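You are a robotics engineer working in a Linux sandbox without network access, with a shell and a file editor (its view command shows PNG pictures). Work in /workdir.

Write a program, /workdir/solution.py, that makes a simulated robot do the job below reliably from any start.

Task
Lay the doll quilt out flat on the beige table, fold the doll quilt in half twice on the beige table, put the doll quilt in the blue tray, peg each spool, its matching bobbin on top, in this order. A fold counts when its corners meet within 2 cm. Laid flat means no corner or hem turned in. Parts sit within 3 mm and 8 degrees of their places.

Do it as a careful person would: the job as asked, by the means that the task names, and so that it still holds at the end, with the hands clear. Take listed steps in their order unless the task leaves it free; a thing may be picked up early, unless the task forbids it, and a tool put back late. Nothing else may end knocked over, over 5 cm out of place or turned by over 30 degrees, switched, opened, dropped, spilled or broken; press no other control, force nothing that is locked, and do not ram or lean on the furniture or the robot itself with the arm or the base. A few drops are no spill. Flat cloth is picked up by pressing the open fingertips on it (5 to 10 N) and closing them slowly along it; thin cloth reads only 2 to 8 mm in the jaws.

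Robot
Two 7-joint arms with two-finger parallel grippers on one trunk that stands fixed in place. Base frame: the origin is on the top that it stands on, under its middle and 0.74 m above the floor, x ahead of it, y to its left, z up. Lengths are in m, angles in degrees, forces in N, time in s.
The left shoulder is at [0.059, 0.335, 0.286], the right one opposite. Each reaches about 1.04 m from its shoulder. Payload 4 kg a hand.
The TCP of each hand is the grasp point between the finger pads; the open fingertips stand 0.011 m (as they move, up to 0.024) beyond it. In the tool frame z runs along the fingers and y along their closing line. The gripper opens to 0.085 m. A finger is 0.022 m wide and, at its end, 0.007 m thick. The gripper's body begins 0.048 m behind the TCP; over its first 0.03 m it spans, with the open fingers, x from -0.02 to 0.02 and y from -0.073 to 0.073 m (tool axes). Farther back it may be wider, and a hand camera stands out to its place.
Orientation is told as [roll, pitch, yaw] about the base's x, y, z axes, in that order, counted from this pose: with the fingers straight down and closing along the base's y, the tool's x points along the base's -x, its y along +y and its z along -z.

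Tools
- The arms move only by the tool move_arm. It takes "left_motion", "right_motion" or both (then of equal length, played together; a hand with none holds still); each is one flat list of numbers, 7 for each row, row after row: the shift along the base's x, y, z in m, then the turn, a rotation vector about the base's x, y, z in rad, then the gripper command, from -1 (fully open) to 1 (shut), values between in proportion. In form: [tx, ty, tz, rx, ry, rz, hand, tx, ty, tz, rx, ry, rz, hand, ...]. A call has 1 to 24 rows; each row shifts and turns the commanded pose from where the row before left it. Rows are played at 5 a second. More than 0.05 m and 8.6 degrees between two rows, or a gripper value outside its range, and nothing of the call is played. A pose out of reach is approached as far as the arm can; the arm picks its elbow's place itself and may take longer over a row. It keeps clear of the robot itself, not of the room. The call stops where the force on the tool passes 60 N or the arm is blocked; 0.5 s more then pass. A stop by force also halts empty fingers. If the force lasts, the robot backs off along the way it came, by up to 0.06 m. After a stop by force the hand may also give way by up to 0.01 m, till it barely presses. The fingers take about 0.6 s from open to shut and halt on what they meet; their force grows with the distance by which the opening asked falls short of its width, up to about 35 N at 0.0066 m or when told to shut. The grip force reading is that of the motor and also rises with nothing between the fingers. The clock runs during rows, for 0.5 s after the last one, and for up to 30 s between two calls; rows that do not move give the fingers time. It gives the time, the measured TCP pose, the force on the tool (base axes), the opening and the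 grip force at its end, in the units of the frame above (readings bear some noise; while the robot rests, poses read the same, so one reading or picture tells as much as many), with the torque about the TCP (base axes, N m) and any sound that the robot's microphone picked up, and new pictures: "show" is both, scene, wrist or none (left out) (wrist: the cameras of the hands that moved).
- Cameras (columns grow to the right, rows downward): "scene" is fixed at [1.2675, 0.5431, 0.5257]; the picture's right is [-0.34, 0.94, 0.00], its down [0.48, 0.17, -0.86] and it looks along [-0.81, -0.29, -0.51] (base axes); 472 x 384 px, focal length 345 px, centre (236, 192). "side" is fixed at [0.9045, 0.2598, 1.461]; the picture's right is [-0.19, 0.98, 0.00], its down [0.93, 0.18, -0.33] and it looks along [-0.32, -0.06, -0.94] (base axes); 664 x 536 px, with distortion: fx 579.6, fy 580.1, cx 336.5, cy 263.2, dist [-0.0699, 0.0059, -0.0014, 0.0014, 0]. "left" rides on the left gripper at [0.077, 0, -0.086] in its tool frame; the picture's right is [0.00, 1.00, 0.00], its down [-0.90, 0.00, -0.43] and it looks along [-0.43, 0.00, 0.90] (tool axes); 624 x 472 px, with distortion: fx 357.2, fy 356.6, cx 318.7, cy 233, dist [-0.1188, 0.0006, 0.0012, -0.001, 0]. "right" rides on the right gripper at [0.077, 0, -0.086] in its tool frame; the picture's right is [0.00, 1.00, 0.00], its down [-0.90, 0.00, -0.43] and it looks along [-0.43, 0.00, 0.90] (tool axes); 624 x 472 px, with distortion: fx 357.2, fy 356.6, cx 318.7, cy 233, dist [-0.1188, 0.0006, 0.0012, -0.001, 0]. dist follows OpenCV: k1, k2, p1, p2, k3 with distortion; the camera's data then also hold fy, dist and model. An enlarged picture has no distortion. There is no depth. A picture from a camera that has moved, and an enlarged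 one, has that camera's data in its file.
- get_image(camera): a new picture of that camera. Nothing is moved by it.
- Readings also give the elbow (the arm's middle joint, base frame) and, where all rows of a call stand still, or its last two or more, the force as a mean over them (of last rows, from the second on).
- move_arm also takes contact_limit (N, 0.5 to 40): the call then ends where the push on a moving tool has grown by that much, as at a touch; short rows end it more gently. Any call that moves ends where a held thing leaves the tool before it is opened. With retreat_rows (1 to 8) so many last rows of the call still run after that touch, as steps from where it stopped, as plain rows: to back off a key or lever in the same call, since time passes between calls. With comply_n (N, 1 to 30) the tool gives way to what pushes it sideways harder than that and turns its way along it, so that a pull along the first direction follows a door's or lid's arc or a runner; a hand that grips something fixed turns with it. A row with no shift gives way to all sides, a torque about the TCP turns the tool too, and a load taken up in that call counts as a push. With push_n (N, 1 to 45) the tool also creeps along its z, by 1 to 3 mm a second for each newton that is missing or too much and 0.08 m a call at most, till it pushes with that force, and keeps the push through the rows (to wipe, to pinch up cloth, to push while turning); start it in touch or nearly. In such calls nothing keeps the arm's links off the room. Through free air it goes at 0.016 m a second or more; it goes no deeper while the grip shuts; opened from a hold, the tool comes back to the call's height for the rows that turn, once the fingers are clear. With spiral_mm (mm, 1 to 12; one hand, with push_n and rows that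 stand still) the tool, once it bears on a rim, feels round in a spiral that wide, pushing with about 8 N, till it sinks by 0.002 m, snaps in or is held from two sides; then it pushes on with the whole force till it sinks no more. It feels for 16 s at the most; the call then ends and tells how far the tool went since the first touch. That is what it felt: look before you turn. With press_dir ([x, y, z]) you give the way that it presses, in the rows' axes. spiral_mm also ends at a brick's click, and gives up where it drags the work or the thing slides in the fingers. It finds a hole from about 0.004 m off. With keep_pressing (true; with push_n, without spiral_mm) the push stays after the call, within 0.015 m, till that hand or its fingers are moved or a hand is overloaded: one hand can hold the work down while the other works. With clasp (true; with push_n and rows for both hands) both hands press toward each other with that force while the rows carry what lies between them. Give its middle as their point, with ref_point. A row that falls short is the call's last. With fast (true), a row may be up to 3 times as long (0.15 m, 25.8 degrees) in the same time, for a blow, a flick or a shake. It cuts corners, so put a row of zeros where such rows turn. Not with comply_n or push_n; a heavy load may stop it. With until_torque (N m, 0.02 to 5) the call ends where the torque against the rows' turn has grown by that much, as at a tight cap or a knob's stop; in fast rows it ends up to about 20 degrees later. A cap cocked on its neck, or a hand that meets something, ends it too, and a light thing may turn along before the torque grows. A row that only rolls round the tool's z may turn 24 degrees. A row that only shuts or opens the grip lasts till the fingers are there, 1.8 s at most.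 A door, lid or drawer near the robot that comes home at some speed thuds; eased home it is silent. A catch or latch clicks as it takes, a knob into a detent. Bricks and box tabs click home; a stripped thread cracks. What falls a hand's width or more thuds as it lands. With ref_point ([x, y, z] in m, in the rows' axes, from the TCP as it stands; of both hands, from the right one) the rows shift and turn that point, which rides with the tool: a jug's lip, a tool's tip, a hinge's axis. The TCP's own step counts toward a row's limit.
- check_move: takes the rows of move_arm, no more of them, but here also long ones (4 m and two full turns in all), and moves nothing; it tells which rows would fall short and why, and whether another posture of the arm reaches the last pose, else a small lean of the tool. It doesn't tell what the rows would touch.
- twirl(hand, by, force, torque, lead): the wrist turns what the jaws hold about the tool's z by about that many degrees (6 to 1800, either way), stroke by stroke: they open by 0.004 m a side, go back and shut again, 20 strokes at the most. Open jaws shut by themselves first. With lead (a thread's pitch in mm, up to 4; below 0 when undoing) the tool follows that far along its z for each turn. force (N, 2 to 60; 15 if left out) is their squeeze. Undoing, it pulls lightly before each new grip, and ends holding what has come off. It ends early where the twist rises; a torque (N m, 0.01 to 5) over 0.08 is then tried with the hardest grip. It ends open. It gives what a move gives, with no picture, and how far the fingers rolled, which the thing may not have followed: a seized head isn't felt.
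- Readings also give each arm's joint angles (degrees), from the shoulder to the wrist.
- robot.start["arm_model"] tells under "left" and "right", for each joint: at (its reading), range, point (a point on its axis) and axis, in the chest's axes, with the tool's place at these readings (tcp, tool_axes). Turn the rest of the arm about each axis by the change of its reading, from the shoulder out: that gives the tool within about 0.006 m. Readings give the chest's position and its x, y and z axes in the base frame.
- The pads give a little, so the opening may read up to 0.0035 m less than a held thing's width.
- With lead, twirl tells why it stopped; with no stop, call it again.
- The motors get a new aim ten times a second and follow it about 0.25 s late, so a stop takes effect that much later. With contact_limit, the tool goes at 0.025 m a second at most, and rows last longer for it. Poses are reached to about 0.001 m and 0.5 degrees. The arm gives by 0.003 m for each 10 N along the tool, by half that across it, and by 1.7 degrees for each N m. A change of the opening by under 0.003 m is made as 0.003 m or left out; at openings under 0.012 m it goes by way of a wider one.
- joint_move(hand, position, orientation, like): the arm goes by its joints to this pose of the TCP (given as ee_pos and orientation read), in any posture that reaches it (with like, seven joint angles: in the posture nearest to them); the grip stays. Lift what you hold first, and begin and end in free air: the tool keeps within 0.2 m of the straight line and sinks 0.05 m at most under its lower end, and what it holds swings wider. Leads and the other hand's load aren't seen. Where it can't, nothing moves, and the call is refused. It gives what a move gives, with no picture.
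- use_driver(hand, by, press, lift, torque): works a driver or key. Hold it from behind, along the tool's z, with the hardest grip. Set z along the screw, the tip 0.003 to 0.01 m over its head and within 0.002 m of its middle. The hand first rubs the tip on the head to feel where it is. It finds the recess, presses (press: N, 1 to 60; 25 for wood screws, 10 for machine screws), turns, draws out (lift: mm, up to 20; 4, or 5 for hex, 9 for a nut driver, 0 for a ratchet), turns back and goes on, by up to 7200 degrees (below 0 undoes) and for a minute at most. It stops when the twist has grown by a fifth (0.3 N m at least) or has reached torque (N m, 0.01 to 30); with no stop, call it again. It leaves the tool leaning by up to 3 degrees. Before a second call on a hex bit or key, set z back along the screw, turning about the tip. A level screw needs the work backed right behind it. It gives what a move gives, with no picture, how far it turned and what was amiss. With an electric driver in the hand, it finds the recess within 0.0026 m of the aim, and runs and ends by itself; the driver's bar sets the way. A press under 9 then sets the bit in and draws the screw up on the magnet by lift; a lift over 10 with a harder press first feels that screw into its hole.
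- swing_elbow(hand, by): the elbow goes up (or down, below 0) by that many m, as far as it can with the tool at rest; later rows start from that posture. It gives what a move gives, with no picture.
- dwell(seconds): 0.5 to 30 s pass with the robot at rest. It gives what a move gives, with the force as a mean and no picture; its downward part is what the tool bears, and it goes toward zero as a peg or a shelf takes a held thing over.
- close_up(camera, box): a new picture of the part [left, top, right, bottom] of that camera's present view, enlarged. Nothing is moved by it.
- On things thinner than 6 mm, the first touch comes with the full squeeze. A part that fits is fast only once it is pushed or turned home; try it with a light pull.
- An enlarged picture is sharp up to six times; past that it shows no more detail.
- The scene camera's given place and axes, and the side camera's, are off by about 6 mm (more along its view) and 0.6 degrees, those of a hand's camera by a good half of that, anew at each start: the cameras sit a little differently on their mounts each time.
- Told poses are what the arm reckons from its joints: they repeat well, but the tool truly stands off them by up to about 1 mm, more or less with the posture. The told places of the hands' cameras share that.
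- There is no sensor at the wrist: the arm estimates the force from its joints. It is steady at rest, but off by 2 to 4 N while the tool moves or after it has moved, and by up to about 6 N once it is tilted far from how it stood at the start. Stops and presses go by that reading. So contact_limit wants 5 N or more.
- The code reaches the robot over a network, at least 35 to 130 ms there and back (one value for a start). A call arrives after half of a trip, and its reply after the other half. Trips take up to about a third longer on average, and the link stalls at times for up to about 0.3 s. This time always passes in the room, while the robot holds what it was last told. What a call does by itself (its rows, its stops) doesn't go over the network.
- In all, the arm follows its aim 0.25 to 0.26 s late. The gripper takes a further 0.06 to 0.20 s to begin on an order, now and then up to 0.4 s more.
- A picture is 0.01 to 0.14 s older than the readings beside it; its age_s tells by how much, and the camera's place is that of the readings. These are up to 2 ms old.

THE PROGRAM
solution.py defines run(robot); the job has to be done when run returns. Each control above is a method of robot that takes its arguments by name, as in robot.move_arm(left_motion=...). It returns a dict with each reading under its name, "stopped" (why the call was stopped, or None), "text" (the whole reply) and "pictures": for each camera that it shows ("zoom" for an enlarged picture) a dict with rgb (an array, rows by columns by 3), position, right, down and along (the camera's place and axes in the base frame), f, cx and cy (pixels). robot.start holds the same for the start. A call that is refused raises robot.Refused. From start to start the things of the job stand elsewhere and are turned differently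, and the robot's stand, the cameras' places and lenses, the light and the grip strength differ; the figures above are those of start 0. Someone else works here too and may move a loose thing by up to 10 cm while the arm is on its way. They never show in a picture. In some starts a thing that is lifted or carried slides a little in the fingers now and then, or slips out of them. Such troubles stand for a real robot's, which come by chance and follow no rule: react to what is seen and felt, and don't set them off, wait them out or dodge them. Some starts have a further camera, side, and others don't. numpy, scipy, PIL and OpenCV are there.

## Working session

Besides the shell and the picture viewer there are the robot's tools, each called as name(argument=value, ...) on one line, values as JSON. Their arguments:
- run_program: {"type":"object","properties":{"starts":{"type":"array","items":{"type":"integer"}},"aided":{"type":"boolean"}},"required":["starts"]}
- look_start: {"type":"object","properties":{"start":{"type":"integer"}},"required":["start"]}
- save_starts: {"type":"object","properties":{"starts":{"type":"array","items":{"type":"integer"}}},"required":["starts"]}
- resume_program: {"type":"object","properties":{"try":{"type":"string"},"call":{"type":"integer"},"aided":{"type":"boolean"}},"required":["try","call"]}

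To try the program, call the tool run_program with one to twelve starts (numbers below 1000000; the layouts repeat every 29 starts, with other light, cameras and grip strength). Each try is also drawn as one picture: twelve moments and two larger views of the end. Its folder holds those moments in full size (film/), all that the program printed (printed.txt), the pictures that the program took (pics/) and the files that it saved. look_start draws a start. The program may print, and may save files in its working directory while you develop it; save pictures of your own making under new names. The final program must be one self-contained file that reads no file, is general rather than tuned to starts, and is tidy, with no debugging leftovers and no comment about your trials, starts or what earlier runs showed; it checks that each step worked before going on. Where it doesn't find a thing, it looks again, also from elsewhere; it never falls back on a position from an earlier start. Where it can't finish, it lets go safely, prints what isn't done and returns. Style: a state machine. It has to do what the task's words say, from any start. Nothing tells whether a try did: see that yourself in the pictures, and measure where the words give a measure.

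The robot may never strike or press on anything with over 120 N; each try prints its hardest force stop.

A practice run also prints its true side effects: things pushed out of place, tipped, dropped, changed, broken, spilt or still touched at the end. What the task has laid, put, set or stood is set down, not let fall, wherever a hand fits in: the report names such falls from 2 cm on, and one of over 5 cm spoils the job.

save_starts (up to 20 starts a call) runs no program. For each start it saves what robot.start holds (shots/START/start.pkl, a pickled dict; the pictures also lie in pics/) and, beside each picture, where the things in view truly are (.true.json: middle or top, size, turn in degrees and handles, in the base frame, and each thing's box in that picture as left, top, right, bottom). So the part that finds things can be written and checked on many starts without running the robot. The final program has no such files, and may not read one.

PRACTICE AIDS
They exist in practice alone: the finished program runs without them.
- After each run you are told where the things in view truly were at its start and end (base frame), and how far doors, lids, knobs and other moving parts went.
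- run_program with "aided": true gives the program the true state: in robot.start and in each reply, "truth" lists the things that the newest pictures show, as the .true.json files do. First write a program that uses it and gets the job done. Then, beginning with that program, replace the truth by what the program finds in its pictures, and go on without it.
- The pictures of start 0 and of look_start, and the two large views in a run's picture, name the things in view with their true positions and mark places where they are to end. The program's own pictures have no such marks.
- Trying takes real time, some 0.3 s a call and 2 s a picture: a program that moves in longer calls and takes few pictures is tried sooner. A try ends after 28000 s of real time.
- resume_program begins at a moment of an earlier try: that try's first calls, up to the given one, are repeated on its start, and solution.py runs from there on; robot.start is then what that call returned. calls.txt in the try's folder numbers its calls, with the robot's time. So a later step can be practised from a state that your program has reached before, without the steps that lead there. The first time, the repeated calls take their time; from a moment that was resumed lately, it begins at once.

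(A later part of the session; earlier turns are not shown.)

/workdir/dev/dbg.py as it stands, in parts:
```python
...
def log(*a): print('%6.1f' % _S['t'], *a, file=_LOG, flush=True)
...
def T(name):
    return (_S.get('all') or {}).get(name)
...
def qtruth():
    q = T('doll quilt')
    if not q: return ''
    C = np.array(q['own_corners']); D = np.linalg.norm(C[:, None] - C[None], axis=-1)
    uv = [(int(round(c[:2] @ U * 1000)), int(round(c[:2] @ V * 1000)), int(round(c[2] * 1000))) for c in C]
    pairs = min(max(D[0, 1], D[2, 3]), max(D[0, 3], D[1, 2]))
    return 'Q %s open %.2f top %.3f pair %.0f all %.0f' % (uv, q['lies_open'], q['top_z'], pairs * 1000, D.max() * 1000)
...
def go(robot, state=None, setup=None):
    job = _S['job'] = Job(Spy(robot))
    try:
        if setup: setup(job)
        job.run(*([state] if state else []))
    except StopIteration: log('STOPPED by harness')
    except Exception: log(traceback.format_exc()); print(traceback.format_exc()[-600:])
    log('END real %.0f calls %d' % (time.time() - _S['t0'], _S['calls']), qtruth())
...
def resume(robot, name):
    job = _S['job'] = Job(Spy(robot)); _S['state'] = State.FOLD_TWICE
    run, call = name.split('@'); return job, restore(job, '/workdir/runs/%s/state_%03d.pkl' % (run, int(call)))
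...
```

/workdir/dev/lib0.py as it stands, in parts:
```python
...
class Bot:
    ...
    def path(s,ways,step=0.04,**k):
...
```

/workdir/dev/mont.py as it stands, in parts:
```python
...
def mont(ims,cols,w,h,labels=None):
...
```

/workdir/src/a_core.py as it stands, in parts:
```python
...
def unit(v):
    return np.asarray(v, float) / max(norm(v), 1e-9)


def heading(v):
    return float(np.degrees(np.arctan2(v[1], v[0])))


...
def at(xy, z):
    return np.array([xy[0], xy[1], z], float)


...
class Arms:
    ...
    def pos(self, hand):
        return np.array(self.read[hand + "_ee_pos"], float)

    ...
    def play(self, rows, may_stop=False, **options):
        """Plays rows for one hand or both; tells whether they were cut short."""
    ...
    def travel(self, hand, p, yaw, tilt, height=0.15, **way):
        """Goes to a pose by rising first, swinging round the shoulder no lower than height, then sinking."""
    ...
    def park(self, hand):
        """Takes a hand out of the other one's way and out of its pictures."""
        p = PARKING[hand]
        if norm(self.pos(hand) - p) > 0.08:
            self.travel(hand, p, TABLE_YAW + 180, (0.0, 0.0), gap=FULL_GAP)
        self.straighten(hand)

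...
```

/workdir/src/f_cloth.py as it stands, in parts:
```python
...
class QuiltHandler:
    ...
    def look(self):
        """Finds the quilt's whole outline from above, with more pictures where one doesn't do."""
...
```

View /tmp/m.png

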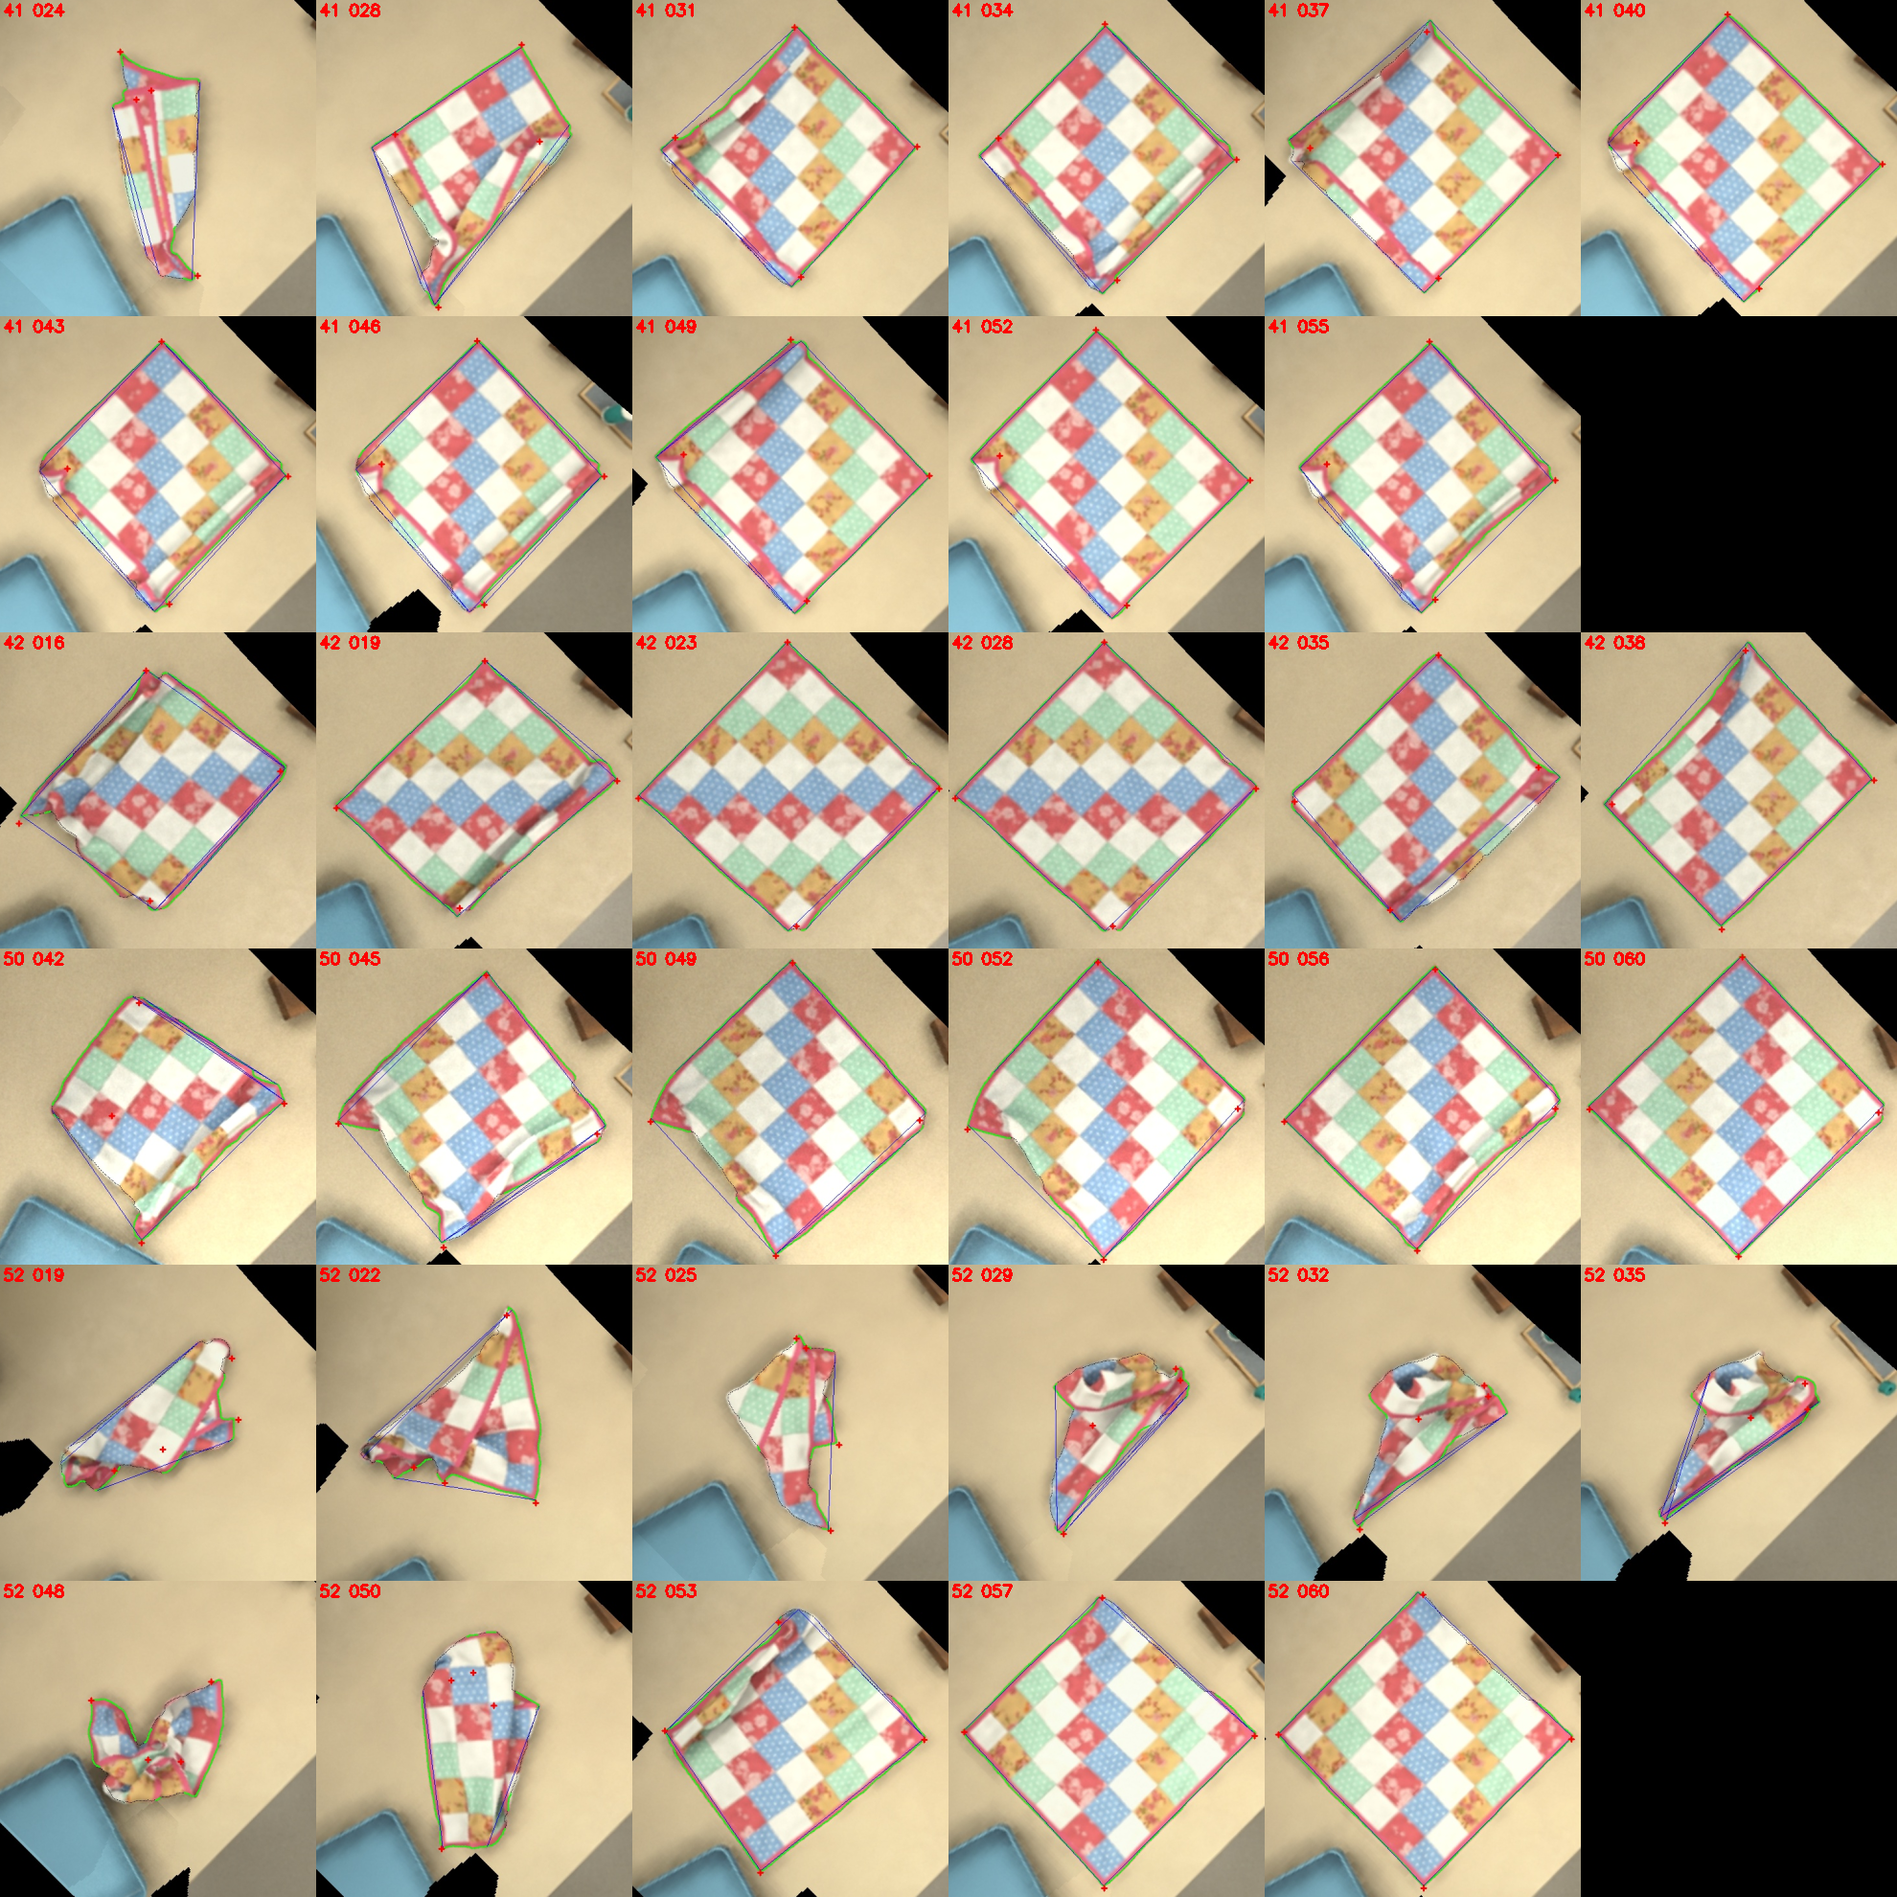

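```bash
cd /workdir; for s in 42 43 46 49; do echo "--- $s"; awk '/TAKE lean/{f=1} f' runs/075_start$s/log.txt | grep -v "pic \|mount\|tray \|stand\|board\|==\|drift" | cut -c1-190 | sed 's/gaps \[[0-9.]*, /g [/; s/open [0-9.]* //; s/pair [0-9]* //'; done
```

```text
--- 42
 442.2 TAKE lean 0 lane 0.317 edge u 0.338 end v -0.494
 446.3    under g [0.0851] R [338.0, -465.0] 11 Q [(394, -155, 1), (392, -158, 1), (400, -493, -6), (400, -488, 2)] top 0.008 all 338
 451.9    shut g [0.002] R [339.0, -491.0] 29 Q [(395, -156, 1), (392, -158, 1), (399, -489, 18), (399, -485, 16)] top 0.023 all 334
 451.9 TURN far [ 0.402  -0.1619] near [ 0.3988 -0.495 ] goal [ 0.3419 -0.1788]
 457.1    swung g [0.002] R [341.0, -162.0] 36 Q [(392, -151, 1), (392, -157, 1), (400, -164, 24), (402, -167, 16)] top 0.030 all 28
 458.3    open g [0.0261] R [342.0, -171.0] 44 Q [(391, -151, 1), (391, -156, 1), (400, -164, 12), (400, -165, 11)] top 0.029 all 20
 460.2    out g [0.0261] R [341.0, -131.0] 114 Q [(391, -149, 2), (391, -156, 1), (402, -165, 4), (402, -165, 3)] top 0.018 all 19
 465.5 quilt area 0.256 flat False box [0.1739 0.1709] 46.6 hem 0.52 Q [(391, -149, 2), (391, -156, 1), (402, -165, 4), (402, -165, 3)] top 0.018 all 19
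 473.7    touch g [0.0851] R [316.0, -247.0] 14 Q [(391, -149, 2), (391, -156, 1), (402, -165, 4), (402, -165, 3)] top 0.018 all 19
 477.4    slid g [0.0851] R [321.0, -421.0] 13 Q [(396, -322, 2), (397, -329, 1), (408, -337, 4), (408, -337, 3)] top 0.017 all 19
 479.2 TAKE lean 0 lane 0.319 edge u 0.341 end v -0.4956
 483.8    under g [0.0851] R [341.0, -466.0] 11 Q [(397, -322, 2), (397, -329, 1), (408, -337, 4), (408, -337, 3)] top 0.017 all 19
 489.4    shut g [0.0036] R [341.0, -492.0] 29 Q [(397, -324, 2), (397, -330, 1), (409, -339, 3), (409, -339, 2)] top 0.029 all 19
 492.2    swung g [0.0036] R [341.0, -348.0] 246 Q [(396, -359, 69), (392, -363, 74), (409, -340, 81), (406, -346, 77)] top 0.243 all 30
 495.5    swung g [0.0036] R [-76.0, -182.0] 236 Q [(-74, -135, 59), (-76, -142, 62), (-78, -116, 74), (-76, -122, 68)] top 0.233 all 29
 499.1    swung g [0.0036] R [122.0, -258.0] 57 Q [(6, -148, 6), (11, -151, 5), (18, -143, 7), (15, -144, 7)] top 0.054 all 13
 500.3    open g [0.0264] R [110.0, -254.0] 61 Q [(6, -147, 6), (11, -151, 5), (18, -144, 7), (15, -144, 7)] top 0.049 all 13
 502.2    out g [0.0264] R [148.0, -268.0] 131 Q [(6, -148, 6), (11, -151, 5), (18, -144, 7), (15, -144, 7)] top 0.017 all 12
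 510.9 quilt area 0.268 flat False box [0.1754 0.1786] 25.0 hem 0.53 Q [(6, -148, 6), (11, -151, 5), (18, -144, 7), (15, -144, 7)] top 0.017 all 12
 510.9 inside -0.016 True
 510.9 STOPPED by harness
 510.9 END real 1510 calls 284 Q [(6, -148, 6), (11, -151, 5), (18, -144, 7), (15, -144, 7)] top 0.017 all 12
--- 43
 273.9 TAKE lean 0 lane 0.3 edge u 0.321 end v -0.4957
 278.1    under g [0.0853] R [322.0, -465.0] 10 Q [(385, -168, 4), (378, -494, -12), (380, -495, -14), (383, -165, 1)] top 0.008 all 331
 283.7    shut g [0.0021] R [320.0, -491.0] 30 Q [(385, -168, 4), (375, -493, 19), (378, -495, 19), (383, -165, 1)] top 0.025 all 331
 283.7 TURN far [ 0.3806 -0.165 ] near [ 0.3818 -0.4965] goal [ 0.319  -0.1835]
 289.0    swung g [0.0021] R [320.0, -167.0] 36 Q [(385, -168, 5), (377, -170, 27), (378, -167, 30), (383, -165, 1)] top 0.032 all 29
 290.2    open g [0.026] R [319.0, -176.0] 44 Q [(385, -168, 6), (374, -165, 13), (377, -165, 13), (383, -165, 1)] top 0.030 all 15
 292.2    out g [0.026] R [319.0, -136.0] 114 Q [(385, -168, 2), (377, -163, 3), (380, -165, 4), (383, -165, 1)] top 0.016 all 10
 299.5 straighten right [103.7, -18.4, 42.0, 117.8, 19.2, 61.9, -23.4] [42.6, -11.0, -2.1, 116.4, -0.5, 58.9, 0.5] [0.0001 0.0004 0.0006]
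 310.4 quilt area 0.247 flat False box [0.1713 0.1684] 44.6 hem 0.52 Q [(385, -168, 2), (377, -163, 3), (380, -165, 4), (383, -165, 1)] top 0.016 all 10
 322.3    touch g [0.0853] R [301.0, -252.0] 13 Q [(385, -168, 3), (377, -163, 3), (380, -164, 4), (383, -165, 1)] top 0.016 all 9
 326.1    slid g [0.0857] R [300.0, -423.0] 13 Q [(384, -336, 2), (376, -332, 3), (380, -334, 4), (382, -334, 1)] top 0.011 all 9
 327.2 TAKE lean 0 lane 0.3 edge u 0.318 end v -0.4977
 331.4    under g [0.0848] R [317.0, -465.0] 8 Q [(384, -336, 2), (376, -332, 3), (380, -334, 4), (382, -334, 1)] top 0.010 all 9
 337.0    shut g [0.0032] R [318.0, -492.0] 29 Q [(384, -336, 2), (376, -332, 3), (379, -334, 4), (382, -334, 1)] top 0.029 all 9
 339.8    swung g [0.0032] R [317.0, -347.0] 247 Q [(380, -343, 73), (377, -336, 75), (385, -333, 82), (377, -351, 75)] top 0.242 all 21
 343.5    swung g [0.0032] R [-108.0, -242.0] 236 Q [(-105, -184, 65), (-121, -187, 66), (-131, -173, 78), (-97, -192, 65)] top 0.232 all 41
 347.1    swung g [0.0032] R [101.0, -267.0] 56 Q [(-30, -177, 6), (-30, -177, 7), (-22, -173, 7), (-32, -183, 5)] top 0.052 all 14
 348.3    open g [0.026] R [89.0, -267.0] 61 Q [(-30, -177, 6), (-29, -177, 7), (-22, -173, 7), (-32, -183, 5)] top 0.052 all 14
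 350.1    out g [0.026] R [129.0, -271.0] 132 Q [(-30, -177, 6), (-30, -177, 7), (-22, -173, 7), (-32, -183, 5)] top 0.043 all 14
 358.1 quilt area 0.245 flat False box [0.1735 0.1668] 31.7 hem 0.55 Q [(-30, -177, 6), (-30, -177, 7), (-22, -173, 7), (-32, -183, 5)] top 0.043 all 14
 358.1 inside -0.017 True
 358.1 STOPPED by harness
 358.1 END real 890 calls 189 Q [(-30, -177, 6), (-30, -177, 7), (-22, -173, 7), (-32, -183, 5)] top 0.043 all 14
--- 46
 496.4 TAKE lean 3 lane 0.349 edge u 0.369 end v -0.4969
 500.3    under g [0.0846] R [368.0, -467.0] 11 Q [(426, -489, -14), (424, -482, -12), (427, -156, 1), (433, -165, 2)] top 0.016 all 334
 506.5    shut g [0.002] R [368.0, -491.0] 30 Q [(423, -496, 16), (418, -489, 3), (427, -156, 1), (433, -167, 2)] top 0.028 all 341
 506.5 TURN far [ 0.4298 -0.1576] near [ 0.4298 -0.4979] goal [ 0.369  -0.1772]
 511.7    swung g [0.002] R [369.0, -160.0] 35 Q [(426, -161, 20), (421, -178, 28), (428, -155, 1), (433, -161, 4)] top 0.031 all 36
 512.8    open g [0.0261] R [369.0, -170.0] 44 Q [(424, -161, 19), (421, -173, 18), (428, -155, 1), (433, -161, 5)] top 0.030 all 26
 514.8    out g [0.0261] R [370.0, -129.0] 115 Q [(422, -155, 12), (421, -169, 13), (428, -155, 1), (433, -161, 3)] top 0.027 all 20
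 520.7 quilt area 0.247 flat False box [0.1684 0.17  ] 46.5 hem 0.53 Q [(422, -155, 12), (421, -169, 13), (428, -155, 1), (433, -161, 3)] top 0.027 all 20
 528.7    touch g [0.085] R [351.0, -245.0] 14 Q [(422, -155, 12), (421, -169, 13), (428, -155, 1), (433, -161, 3)] top 0.025 all 20
 532.4    slid g [0.085] R [356.0, -422.0] 14 Q [(427, -331, 12), (425, -346, 14), (433, -331, 1), (438, -337, 3)] top 0.025 all 21
 533.4 TAKE lean 6 lane 0.352 edge u 0.376 end v -0.4964
 537.4    under g [0.085] R [377.0, -466.0] 10 Q [(427, -331, 12), (426, -345, 14), (433, -331, 1), (438, -337, 3)] top 0.026 all 20
 543.6    shut g [0.0101] R [374.0, -493.0] 30 Q [(427, -331, 12), (426, -345, 14), (433, -332, 1), (438, -337, 3)] top 0.031 all 20
 546.4    swung g [0.0027] R [376.0, -349.0] 246 Q [(417, -327, 66), (416, -319, 86), (429, -359, 72), (423, -338, 64)] top 0.243 all 44
 550.1    swung g [0.0027] R [-42.0, -305.0] 236 Q [(-103, -277, 65), (-105, -278, 86), (-62, -270, 62), (-93, -271, 60)] top 0.233 all 50
 553.6    swung g [0.0027] R [166.0, -268.0] 56 Q [(5, -243, 17), (20, -246, 15), (15, -227, 5), (3, -239, 5)] top 0.053 all 22
 554.8    open g [0.0261] R [154.0, -271.0] 61 Q [(5, -241, 17), (19, -245, 15), (16, -226, 5), (3, -238, 5)] top 0.056 all 22
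 556.5    out g [0.0261] R [193.0, -262.0] 132 Q [(4, -240, 17), (20, -245, 15), (16, -226, 5), (4, -237, 5)] top 0.054 all 22
 564.8 quilt area 0.227 flat False box [0.1864 0.169 ] 51.2 hem 0.60 Q [(4, -240, 17), (20, -245, 15), (16, -226, 5), (4, -237, 5)] top 0.054 all 22
 564.8 inside -0.019 False
 564.8 STOPPED by harness
 564.8 END real 1718 calls 297 Q [(4, -240, 17), (20, -245, 15), (16, -226, 5), (4, -237, 5)] top 0.054 all 22
--- 49
 466.5 TAKE lean 0 lane 0.306 edge u 0.326 end v -0.4956
 470.6    under g [0.0851] R [326.0, -466.0] 9 Q [(385, -489, -16), (385, -486, -11), (383, -158, 7), (382, -177, 20)] top 0.020 all 332
 476.1    shut g [0.0023] R [326.0, -491.0] 29 Q [(383, -497, 17), (380, -491, 7), (383, -158, 7), (382, -177, 20)] top 0.027 all 339
 476.1 TURN far [ 0.3876 -0.1574] near [ 0.3868 -0.4968] goal [ 0.3263 -0.176 ]
 481.4    swung g [0.0021] R [326.0, -158.0] 35 Q [(386, -157, 25), (385, -165, 19), (381, -155, 10), (378, -165, 18)] top 0.031 all 16
 482.5    open g [0.026] R [327.0, -169.0] 44 Q [(385, -159, 26), (385, -166, 18), (383, -155, 9), (379, -164, 19)] top 0.032 all 18
 484.5    out g [0.026] R [326.0, -128.0] 114 Q [(386, -153, 11), (386, -164, 7), (383, -154, 6), (383, -156, 8)] top 0.015 all 12
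 492.0 straighten right [95.8, 5.8, 40.4, 89.9, 1.3, 61.3, -11.9] [53.7, 5.9, -7.5, 88.7, 8.5, 61.6, -18.6] [-0.0002  0.0005  0.0002]
 492.0 quilt area 0.250 flat False box [0.1691 0.1694] 46.6 hem 0.52 Q [(386, -153, 11), (386, -164, 7), (383, -154, 6), (383, -156, 8)] top 0.015 all 12
 499.7    touch g [0.0851] R [306.0, -244.0] 13 Q [(386, -153, 11), (387, -163, 7), (383, -154, 6), (383, -156, 8)] top 0.015 all 11
 503.5    slid g [0.0851] R [312.0, -421.0] 13 Q [(391, -329, 12), (392, -341, 7), (388, -330, 6), (389, -332, 9)] top 0.013 all 13
 504.4 TAKE lean 0 lane 0.307 edge u 0.331 end v -0.4957
 508.5    under g [0.0851] R [332.0, -466.0] 10 Q [(391, -329, 12), (392, -340, 7), (388, -330, 6), (389, -332, 9)] top 0.012 all 12
 514.0    shut g [0.0039] R [331.0, -491.0] 28 Q [(392, -330, 11), (392, -342, 7), (389, -331, 5), (390, -333, 8)] top 0.034 all 13
 516.7    swung g [0.0037] R [330.0, -348.0] 247 Q [(392, -319, 77), (388, -317, 84), (392, -335, 82), (383, -323, 83)] top 0.242 all 18
 520.3    swung g [0.0037] R [-74.0, -232.0] 236 Q [(-130, -167, 74), (-134, -175, 82), (-108, -168, 78), (-128, -175, 80)] top 0.233 all 27
 523.8    swung g [0.0037] R [138.0, -221.0] 57 Q [(-10, -158, 12), (-5, -163, 11), (-5, -158, 6), (-11, -164, 11)] top 0.053 all 10
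 525.0    open g [0.026] R [125.0, -222.0] 61 Q [(-11, -159, 12), (-5, -163, 11), (-5, -158, 6), (-13, -164, 10)] top 0.047 all 11
 526.7    out g [0.026] R [165.0, -219.0] 132 Q [(-11, -159, 12), (-5, -163, 11), (-5, -158, 6), (-12, -165, 10)] top 0.021 all 11
 535.1 quilt area 0.263 flat False box [0.1753 0.1729] 45.5 hem 0.53 Q [(-11, -159, 12), (-5, -163, 11), (-5, -158, 6), (-12, -165, 10)] top 0.021 all 11
 535.1 inside -0.015 True
 535.1 STOPPED by harness
 535.1 END real 1599 calls 274 Q [(-11, -159, 12), (-5, -163, 11), (-5, -158, 6), (-12, -165, 10)] top 0.021 all 11
```

```bash
cd /workdir; for s in 49 51; do echo "--- $s"; awk '/== FOLD_ONCE/{exit} {print}' runs/075_start$s/log.txt | tail -n 75 | grep -v "mount\|tray \|stand\|board\|==\|drift" | cut -c1-200 | sed 's/j3 \[[-0-9, ]*\] //; s/gaps \[[0-9., ]*\] //; s/pair [0-9]* all [0-9]*//' | tail -n 42; done
```

```text
--- 49
 324.4 quilt area 0.805 flat False box [0.3363 0.3085] 48.3 hem 0.98 Q [(606, -258, 6), (306, -291, 1), (268, 21, 1), (590, 2, 24)] open 0.82 top 0.024 
 324.4 SPREAD 0.331 1.0 [(np.float64(0.577), np.float64(-0.019), np.float64(0.0)), (np.float64(0.294), np.float64(-0.016), np.float64(0.0))]
 328.7    pic v033_left
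 328.7    pic v034_right
 331.6    touch Fz [1.9, 2.2] Q [(606, -258, 6), (306, -291, 1), (269, 20, 1), (585, -4, 2)] open 0.81 top 0.017 
 333.2    closed Fz [5.5, 7.0] Q [(607, -259, 6), (306, -291, 1), (270, -20, 0), (593, -44, 1)] open 0.70 top 0.017 
 338.8    carried Fz [-1.0, 1.1] Q [(590, -308, 86), (269, -317, 85), (252, -332, 355), (576, -334, 368)] open 0.11 top 0.382 
 339.9 stretch 0.285 0.288
 344.4    carried Fz [-1.2, 1.2] Q [(591, -399, 1), (269, -399, 3), (256, -151, 62), (574, -144, 77)] open 0.75 top 0.091 
 347.1    carried Fz [-0.1, 0.8] Q [(591, -318, 1), (267, -311, 3), (257, -60, 2), (576, -66, 15)] open 0.77 top 0.024 
 353.4    released Fz [-0.7, 0.5] Q [(578, -321, 1), (255, -295, 3), (257, -33, 1), (578, -6, 15)] open 0.86 top 0.025 
 356.6    pic v035_right
 356.6 quilt area 0.842 flat False box [0.3366 0.3215] 45.0 hem 0.94 Q [(578, -321, 1), (255, -295, 3), (257, -33, 1), (578, -6, 15)] open 0.86 top 0.025 
 356.6 SMOOTH 0.126 -1.0
 361.4    pic v036_left
 361.4    pic v037_right
 364.8    touch Fz [1.8, 1.8] Q [(578, -322, 1), (255, -296, 2), (257, -33, 1), (578, -6, 15)] open 0.86 top 0.025 
 370.4    released Fz [-0.8, -0.2] Q [(589, -390, 1), (259, -385, 1), (254, -54, 1), (576, -73, 18)] open 0.98 top 0.018 
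 376.1    pic v038_right
 376.1 quilt area 0.973 flat True box [0.3365 0.3391] 45.4 hem 1.00 Q [(589, -390, 1), (259, -385, 1), (254, -54, 1), (576, -73, 18)] open 0.98 top 0.018 
 376.1    pic v039_zoom
 376.1    pic v040_zoom
 376.1    pic v041_zoom
 376.1    pic v042_zoom
 376.1 IRON
 380.6    pic v043_left
 380.6    pic v044_right
 383.4    touch Fz [1.7, 0.5] Q [(589, -390, 1), (259, -385, 1), (254, -54, 1), (577, -74, 18)] open 0.98 top 0.018 
 385.9    dab Fz [4.1, 6.7] Q [(589, -390, 1), (259, -385, 1), (254, -54, 1), (577, -74, 18)] open 0.98 top 0.018 
 387.6    dab Fz [6.1, 6.1] Q [(589, -390, 1), (259, -385, 1), (254, -54, 0), (585, -57, 4)] open 0.98 top 0.008 
 389.5 IRON
 392.6    pic v045_left
 392.6    pic v046_right
 395.4    touch Fz [0.5, 1.1] Q [(600, -380, 2), (271, -374, 2), (264, -44, 1), (591, -61, 18)] open 0.97 top 0.018 
 397.9    dab Fz [4.7, 6.0] Q [(600, -380, 0), (272, -373, 0), (264, -44, 1), (590, -62, 18)] open 0.97 top 0.018 
 399.6    dab Fz [3.7, 4.2] Q [(600, -381, 1), (272, -373, 1), (264, -44, 1), (591, -62, 18)] open 0.97 top 0.018 
 408.2    pic v047_right
 408.2 quilt area 0.966 flat True box [0.338  0.3365] 45.0 hem 1.00 Q [(600, -380, 1), (272, -373, 1), (264, -44, 1), (591, -62, 18)] open 0.97 top 0.018 
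 408.2    pic v048_zoom
 408.2    pic v049_zoom
 408.2    pic v050_zoom
 408.2    pic v051_zoom
--- 51
 227.2    pic v033_right
 230.5    touch Fz [3.3, 0.1] Q [(593, -21, 1), (571, -333, 21), (252, -352, 1), (268, -23, 1)] open 0.94 top 0.021 
 233.0    dab Fz [5.1, 6.3] Q [(593, -21, 1), (580, -341, 13), (252, -352, 1), (268, -23, 1)] open 0.95 top 0.013 
 234.8    dab Fz [6.0, 7.3] Q [(593, -21, 1), (585, -346, 1), (252, -352, 0), (268, -23, 1)] open 0.95 top 0.007 
 242.5    pic v034_right
 245.3    pic v035_right
 245.3 quilt area 0.946 flat False box [0.3345 0.3379] 43.7 hem 1.00 Q [(593, -21, 1), (572, -333, 21), (252, -352, 1), (268, -23, 1)] open 0.94 top 0.021 
 245.3    pic v036_zoom
 245.3    pic v037_zoom
 245.3    pic v038_zoom
 245.3    pic v039_zoom
 245.3 SMOOTH 0.164 1.0
 250.4    pic v040_left
 250.4    pic v041_right
 252.9    touch Fz [3.2, 1.0] Q [(593, -21, 1), (572, -333, 21), (252, -352, 1), (268, -23, 1)] open 0.94 top 0.021 
 258.5    released Fz [1.8, 0.2] Q [(573, 25, 1), (547, -289, 21), (231, -308, 1), (239, 24, 1)] open 0.95 top 0.021 
 263.5    pic v042_right
 266.8    pic v043_right
 266.8 quilt area 0.960 flat True box [0.3355 0.3387] 43.8 hem 1.00 Q [(573, 25, 1), (547, -289, 21), (231, -308, 1), (239, 24, 1)] open 0.95 top 0.021 
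 266.8    pic v044_zoom
 266.8    pic v045_zoom
 266.8    pic v046_zoom
 266.8    pic v047_zoom
 266.8 IRON
 271.2    pic v048_left
 271.2    pic v049_right
 273.8    touch Fz [1.5, 0.8] Q [(573, 25, 1), (547, -289, 21), (231, -308, 1), (239, 25, 1)] open 0.96 top 0.021 
 276.3    dab Fz [6.5, 6.3] Q [(573, 25, 1), (547, -289, 21), (231, -308, 1), (240, 25, 1)] open 0.95 top 0.021 
 278.0    dab Fz [9.4, 6.2] Q [(573, 25, 0), (547, -289, 21), (231, -308, 1), (240, 25, 1)] open 0.96 top 0.021 
 279.9 IRON
 282.8    pic v050_left
 282.8    pic v051_right
 286.2    touch Fz [2.5, 1.8] Q [(573, 24, 1), (547, -289, 21), (231, -308, 1), (240, 25, 1)] open 0.95 top 0.021 
 288.7    dab Fz [4.8, 4.7] Q [(573, 24, 1), (556, -296, 13), (231, -307, 1), (240, 25, 1)] open 0.95 top 0.013 
 290.4    dab Fz [5.5, 6.7] Q [(573, 24, 1), (559, -305, 3), (231, -307, 0), (240, 25, 1)] open 0.96 top 0.007 
 297.3    pic v052_right
 299.5    pic v053_right
 299.5 quilt area 0.960 flat True box [0.337  0.3372] 43.8 hem 1.00 Q [(573, 24, 1), (547, -290, 21), (229, -307, 1), (240, 25, 1)] open 0.95 top 0.021 
 299.5    pic v054_zoom
 299.5    pic v055_zoom
 299.5    pic v056_zoom
 299.5    pic v057_zoom
```

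```bash
cd /workdir; cat > dev/ir.py <<'E'
import re,sys,glob
for f in sorted(sum([glob.glob('/workdir/runs/%s_start*/log.txt'%r) for r in sys.argv[1:]],[])):
    L=open(f).read().split('\n'); last=None; iron=False
    for l in L:
        if 'IRON' in l: iron=True
        if 'quilt area' in l and 'Q [' in l:
            z=[int(c[2]) for c in re.findall(r'\((-?\d+), (-?\d+), (-?\d+)\)',l)]; a=float(l.split('area ')[1].split()[0])
            if iron: print(f.split('/')[-2],last,'->',z,a)
            iron=False; last=z
E
python3 dev/ir.py 071 072 073 074 075; ls runs | tail -n 30 | tr '\n' ' '; ls runs/075_start51/state*; grep -n "==" runs/075_start51/log.txt | cut -c1-80
```

```text
075_start42 [1, 12, 2, 7] -> [1, 9, 1, 1] 0.987
075_start43 [1, 1, 1, 9] -> [1, 1, 1, 7] 0.963
075_start45 [1, 9, 2, 1] -> [1, 6, 1, 1] 0.979
075_start46 [1, 11, 6, 11] -> [1, 8, 3, 7] 0.946
075_start46 [1, 8, 6, 3] -> [1, 8, 5, 3] 0.957
075_start47 [1, 9, 2, 1] -> [1, 1, 2, 1] 0.975
075_start49 [1, 1, 1, 18] -> [1, 1, 1, 18] 0.966
075_start51 [1, 21, 1, 6] -> [1, 21, 1, 1] 0.946
075_start51 [1, 21, 1, 1] -> [1, 21, 1, 1] 0.96
070_start35 070_start36 070_start37 070_start38 070_start39 070_start40 071_start40 072_start40 073_start23 074_start29 074_start30 074_start31 074_start32 074_start33 074_start34 074_start35 074_start36 074_start37 075_start41 075_start42 075_start43 075_start44 075_start45 075_start46 075_start47 075_start48 075_start49 075_start50 075_start51 075_start52 runs/075_start51/state_000.pkl
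runs/075_start51/state_007.pkl
runs/075_start51/state_018.pkl
runs/075_start51/state_034.pkl
runs/075_start51/state_052.pkl
runs/075_start51/state_072.pkl
runs/075_start51/state_083.pkl
runs/075_start51/state_095.pkl
runs/075_start51/state_122.pkl
runs/075_start51/state_139.pkl
runs/075_start51/state_166.pkl
runs/075_start51/state_175.pkl
runs/075_start51/state_185.pkl
runs/075_start51/state_205.pkl
runs/075_start51/state_225.pkl
runs/075_start51/state_229.pkl
1:   0.0 == SURVEY  real 0 calls 0 j3 [27.3, 67.1] elbow v 0.156
16:  17.0 == CLEAR  real 29 calls 7 j3 [-25.4, 22.9] elbow v 0.207
18:  17.0 == FLATTEN  real 29 calls 7 j3 [-25.4, 22.9] elbow v 0.207
29:  46.6 == FLATTEN  real 132 calls 18 j3 [-11.8, 23.0] elbow v -0.073
42:  91.5 == FLATTEN  real 232 calls 34 j3 [-5.0, -2.7] elbow v -0.073
58: 127.0 == FLATTEN  real 394 calls 52 j3 [17.0, -20.0] elbow v -0.081
76: 165.0 == FLATTEN  real 509 calls 72 j3 [16.0, -17.7] elbow v 0.104
87: 180.0 == FLATTEN  real 534 calls 83 j3 [13.4, -12.8] elbow v -0.075
96: 200.4 == FLATTEN  real 568 calls 95 j3 [1.4, 3.1] elbow v -0.096
120: 236.7 == FLATTEN  real 631 calls 122 j3 [9.7, -16.3] elbow v -0.091
135: 258.5 == FLATTEN  real 671 calls 139 j3 [12.4, -23.5] elbow v 0.131
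159: 291.7 == FLATTEN  real 734 calls 166 j3 [9.1, -29.4] elbow v -0.062
167: 299.5 == FOLD_ONCE  real 751 calls 175 j3 [14.4, -20.8] elbow v 0.121
176: 326.7 == FOLD_TWICE  real 831 calls 185 j3 [-20.5, -10.7] elbow v 0.135
195: 365.6 == STOW  real 942 calls 205 j3 [16.7, -4.3] elbow v 0.117
216: 406.8 == CHECK_TRAY  real 1085 calls 225 j3 [16.7, -28.8] elbow v 0.117
222: 414.7 == PEG  real 1099 calls 229 j3 [-29.3, -8.1] elbow v 0.130
```

```bash
cd /workdir; cat dev/z3.py; cat dev/mont.py dev/build.sh; python3 - <<'E'
import sys,cv2
sys.path.insert(0,'/workdir/dev'); from mont import mont
fs=['runs/075_start51/v%03d_%s.png'%x for x in ((55,'zoom'),(56,'zoom'),(57,'zoom'),(54,'zoom'),(50,'left'),(51,'right'))]+['runs/075_start49/v%03d_%s.png'%x for x in ((48,'zoom'),(49,'zoom'),(50,'zoom'),(51,'zoom'),(43,'left'),(44,'right'))]
cv2.imwrite('/tmp/m.png',mont([cv2.imread(f) for f in fs],6,330,260,[f[-24:-4] for f in fs]))
E
```

```text
def swing(self, ways, step=0.025):
    for w in ways:
        self.arms.go("right", w, step=step); mark('swung', self.arms)
        if PAR.get('snap'): snap('w', 0.14)
    self.check_grip(["right"])
def run(robot):
    name = {23: '064_start23@11', 31: '070_start31@107', 33: '070_start33@197'}[start_no()]
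    job, st = resume(robot, name); cloth = job.cloth; arms = job.arms
    PAR.update(aside=0.021, snap=1, page=((0.04, 0.03, 25), (0.1, 0.045, 5), (0.2, 0.05, -5), (0.4, 0.05, -10), (0.6, 0.048, -10), (0.8, 0.042, -10), (0.93, 0.03, -20), (1.0, 0.018, -45)))
    QuiltHandler.swing = swing
    try:
        q = cloth.look(); cloth.fold_twice(q); q = cloth.look()
    except Exception: log(traceback.format_exc())
import sys,cv2,numpy as np
def mont(ims,cols,w,h,labels=None):
    rows=(len(ims)+cols-1)//cols
    M=np.zeros((rows*h,cols*w,3),np.uint8)
    for i,im in enumerate(ims):
        s=min(w/im.shape[1],h/im.shape[0])
        im=cv2.resize(im,None,fx=s,fy=s,interpolation=cv2.INTER_AREA if s<1 else cv2.INTER_CUBIC)[:h,:w].copy()
        if labels: cv2.putText(im,str(labels[i]),(3,16),0,0.55,(0,0,255),2)
        M[(i//cols)*h:(i//cols)*h+im.shape[0],(i%cols)*w:(i%cols)*w+im.shape[1]]=im
    return M
if __name__=='__main__':
    out,cols,w,h=sys.argv[1],int(sys.argv[2]),int(sys.argv[3]),int(sys.argv[4])
    import os
    if os.path.exists(out): os.remove(out)
    fs=[f for f in sys.argv[5:] if os.path.exists(f)]
    cv2.imwrite(out,mont([cv2.imread(f) for f in fs],cols,w,h,[f.replace('shots/','').replace('/pics/',' ').replace('.png','')[-24:] for f in fs]))
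#!/bin/bash
# build.sh [harness]  -> solution.py ; "final" strips the debug lines
cd /workdir
if [ "$1" = final ]; then cat src/*.py | grep -v '#DBG' > solution.py
else cat src/*.py dev/dbg.py dev/$1.py > solution.py; fi
python3 -m py_compile solution.py && python3 -m pyflakes solution.py 2>/dev/null | head
```

View /tmp/m.png

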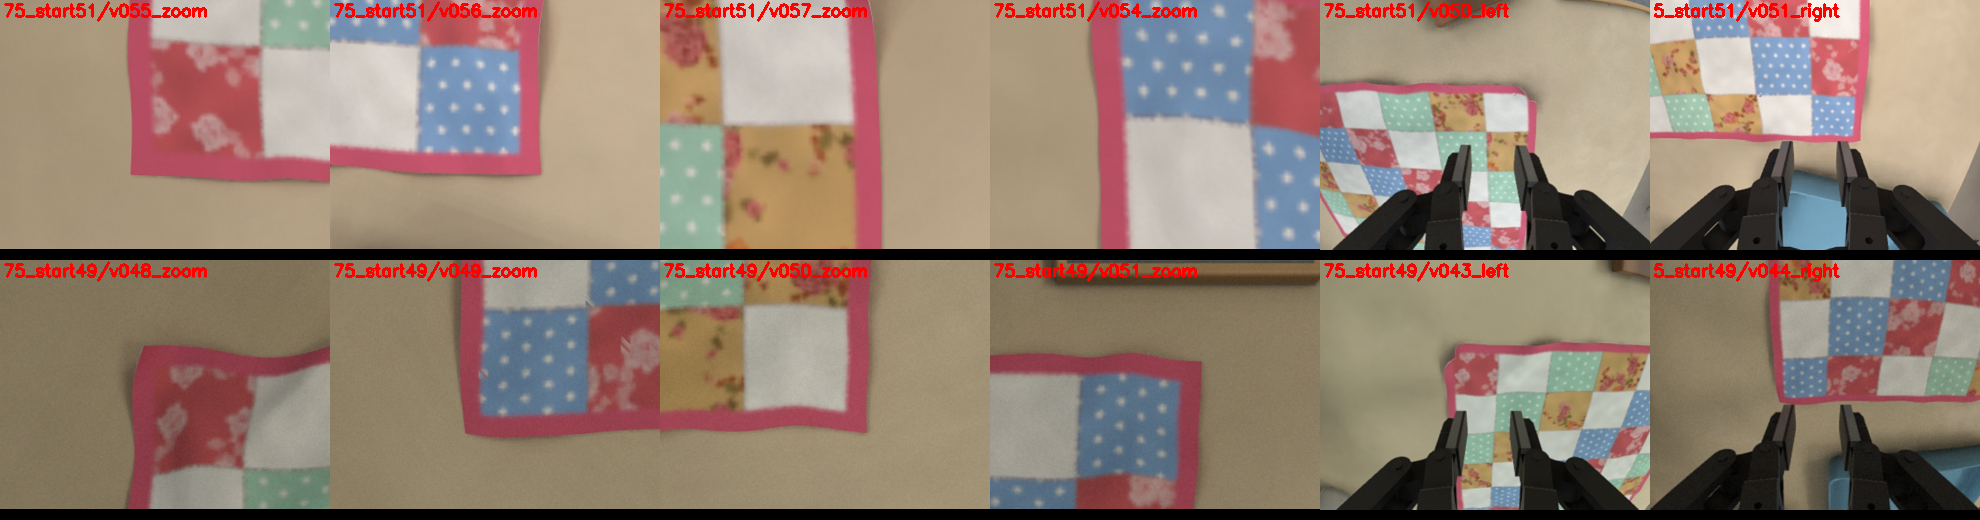

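```bash
cd /workdir; cp -r src bak/src_075; cat > dev/c1.py <<'E'

def run(robot):
    job, st = resume(robot, '075_start51@166'); cloth = job.cloth; arms = job.arms
    try:
        job.eyes.look('left')
        C = np.array(T('doll quilt')['own_corners']); k = C[:, 2].argmax()
        flat = C[k - 1] + C[(k + 1) % 4] - C[(k + 2) % 4]; inward = unit(C[(k + 2) % 4][:2] - flat[:2])
        def rep(tag):
            c = np.array(T('doll quilt')['own_corners']); f = c[k - 1] + c[(k + 1) % 4] - c[(k + 2) % 4]
            log(tag, 'in %.1f z %.1f' % ((c[k] - f)[:2] @ inward * 1000, c[k][2] * 1000), 'Fz', arms.read['left_ft_force'][2], qtruth())
        rep('start')
        arms.park('right')
        for secs, push in ((8, 8), (25, 8), (8, 30)):
            yaw = heading(inward)
            arms.travel('left', at(flat[:2] + 0.045 * inward, 0.0245 + 0.008), yaw, (0.0, 0.0), gap=0.0, height=0.08)
            arms.go('left', dict(p=at(flat[:2] + 0.01 * inward, 0.0245 + 0.007)), step=0.008)
            arms.go('left', dict(p=at(arms.pos('left'), 0.01)), step=0.005, contact_limit=6)
            arms.play({'left': [[0, 0, 0, 0, 0, 0, 1]] * 2}, push_n=push)
            rep('pressed')
            arms.read = job.robot.dwell(seconds=secs); rep('dwelt')
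            arms.go('left', dict(p=at(arms.pos('left'), 0.08))); rep('AFTER %d s %d N' % (secs, push))
        arms.read = job.robot.dwell(seconds=10); rep('rested')
    except Exception: log(traceback.format_exc())
E
dev/build.sh c1
```

```text
(no output)
```

resume_program(try="075_start51", call=166, aided=true)

```text
start 51: the program ran to its end; ended at 366 s after 21 calls; force stops 0; side effects: none; picture: runs/076_start51/film.png
truly, at the start (base frame, m): doll quilt middle [0.495, 0.497, 0.022], its own corners [[0.529, 0.504, 0.004], [0.545, 0.433, 0.001], [0.391, 0.511, 0.001], [0.484, 0.652, 0.002]], 28% lying open; beige table top [0.172, 0.082, 0.0], turned 45.0 degrees; basket top [0.238, -0.179, 0.004], turned 26.0 degrees; peg stand middle [0.641, 0.331, 0.042], turned 66.0 degrees; teal quilting spool middle [0.898, 0.31, 0.022], turned -141.0 degrees; teal bobbin middle [0.729, 0.249, 0.014], turned 34.0 degrees; orange quilting spool middle [0.779, 0.289, 0.03], turned 45.0 degrees; orange bobbin middle [0.787, 0.221, 0.014], turned 45.0 degrees; blue tray middle [0.238, -0.179, 0.02], turned 26.0 degrees
truly, at the end (base frame, m): doll quilt middle [0.397, 0.183, 0.001], its own corners [[0.399, 0.422, 0.001], [0.613, 0.181, 0.02], [0.392, -0.055, 0.001], [0.167, 0.187, 0.001]], 97% lying open; beige table top [0.172, 0.082, 0.0], turned 45.0 degrees; basket top [0.238, -0.179, 0.004], turned 26.0 degrees; peg stand middle [0.641, 0.331, 0.042], turned 66.0 degrees; teal quilting spool middle [0.898, 0.31, 0.022], turned -141.0 degrees; teal bobbin middle [0.729, 0.249, 0.014], turned 34.0 degrees; orange quilting spool middle [0.779, 0.289, 0.03], turned 45.0 degrees; orange bobbin middle [0.787, 0.221, 0.014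], turned 45.0 degrees; peg stand parts board middle [0.784, 0.256, 0.004], turned 45.0 degrees; blue tray middle [0.238, -0.179, 0.02], turned 26.0 degrees
```

```bash
cd /workdir; cut -c1-170 runs/076_start51/log.txt
```

```text
 291.7    pic v001_left
 291.7 start in 23.0 z 21.0 Fz 0.5 Q [(573, 24, 1), (547, -290, 21), (229, -307, 1), (240, 25, 1)] open 0.95 top 0.021 pair 332 all 477
 300.5 pressed in -4.0 z 10.0 Fz 7.3 Q [(579, 18, 1), (569, -315, 10), (236, -314, 1), (249, 16, 1)] open 0.97 top 0.010 pair 333 all 477
 309.0 dwelt in -4.0 z 10.0 Fz 7.3 Q [(579, 18, 1), (569, -315, 10), (236, -314, 1), (249, 16, 1)] open 0.97 top 0.010 pair 333 all 477
 310.0 AFTER 8 s 8 N in 11.0 z 21.0 Fz 1.5 Q [(579, 18, 1), (559, -303, 21), (237, -313, 1), (249, 16, 1)] open 0.96 top 0.021 pair 329 all 476
 314.9 pressed in -3.0 z 10.0 Fz 7.4 Q [(579, 18, 1), (570, -314, 10), (237, -315, 1), (249, 16, 1)] open 0.96 top 0.010 pair 332 all 477
 340.4 dwelt in -3.0 z 10.0 Fz 7.5 Q [(579, 18, 1), (570, -314, 10), (237, -315, 1), (249, 16, 1)] open 0.96 top 0.010 pair 332 all 477
 341.4 AFTER 25 s 8 N in 12.0 z 21.0 Fz 2.3 Q [(579, 18, 1), (559, -303, 21), (237, -315, 1), (249, 16, 1)] open 0.96 top 0.021 pair 330 all 477
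 346.3 pressed in -3.0 z 10.0 Fz 20.9 Q [(581, 16, 1), (571, -315, 10), (238, -316, 1), (250, 14, 1)] open 0.97 top 0.010 pair 332 all 477
 354.9 dwelt in -3.0 z 10.0 Fz 20.8 Q [(581, 16, 1), (571, -315, 10), (238, -316, 1), (250, 14, 1)] open 0.97 top 0.010 pair 332 all 477
 355.8 AFTER 8 s 30 N in 11.0 z 20.0 Fz 1.3 Q [(581, 16, 1), (561, -305, 20), (238, -316, 1), (250, 14, 1)] open 0.97 top 0.020 pair 330 all 477
 366.4 rested in 11.0 z 20.0 Fz 1.6 Q [(581, 16, 1), (561, -305, 20), (238, -316, 1), (250, 14, 1)] open 0.97 top 0.020 pair 330 all 477
```

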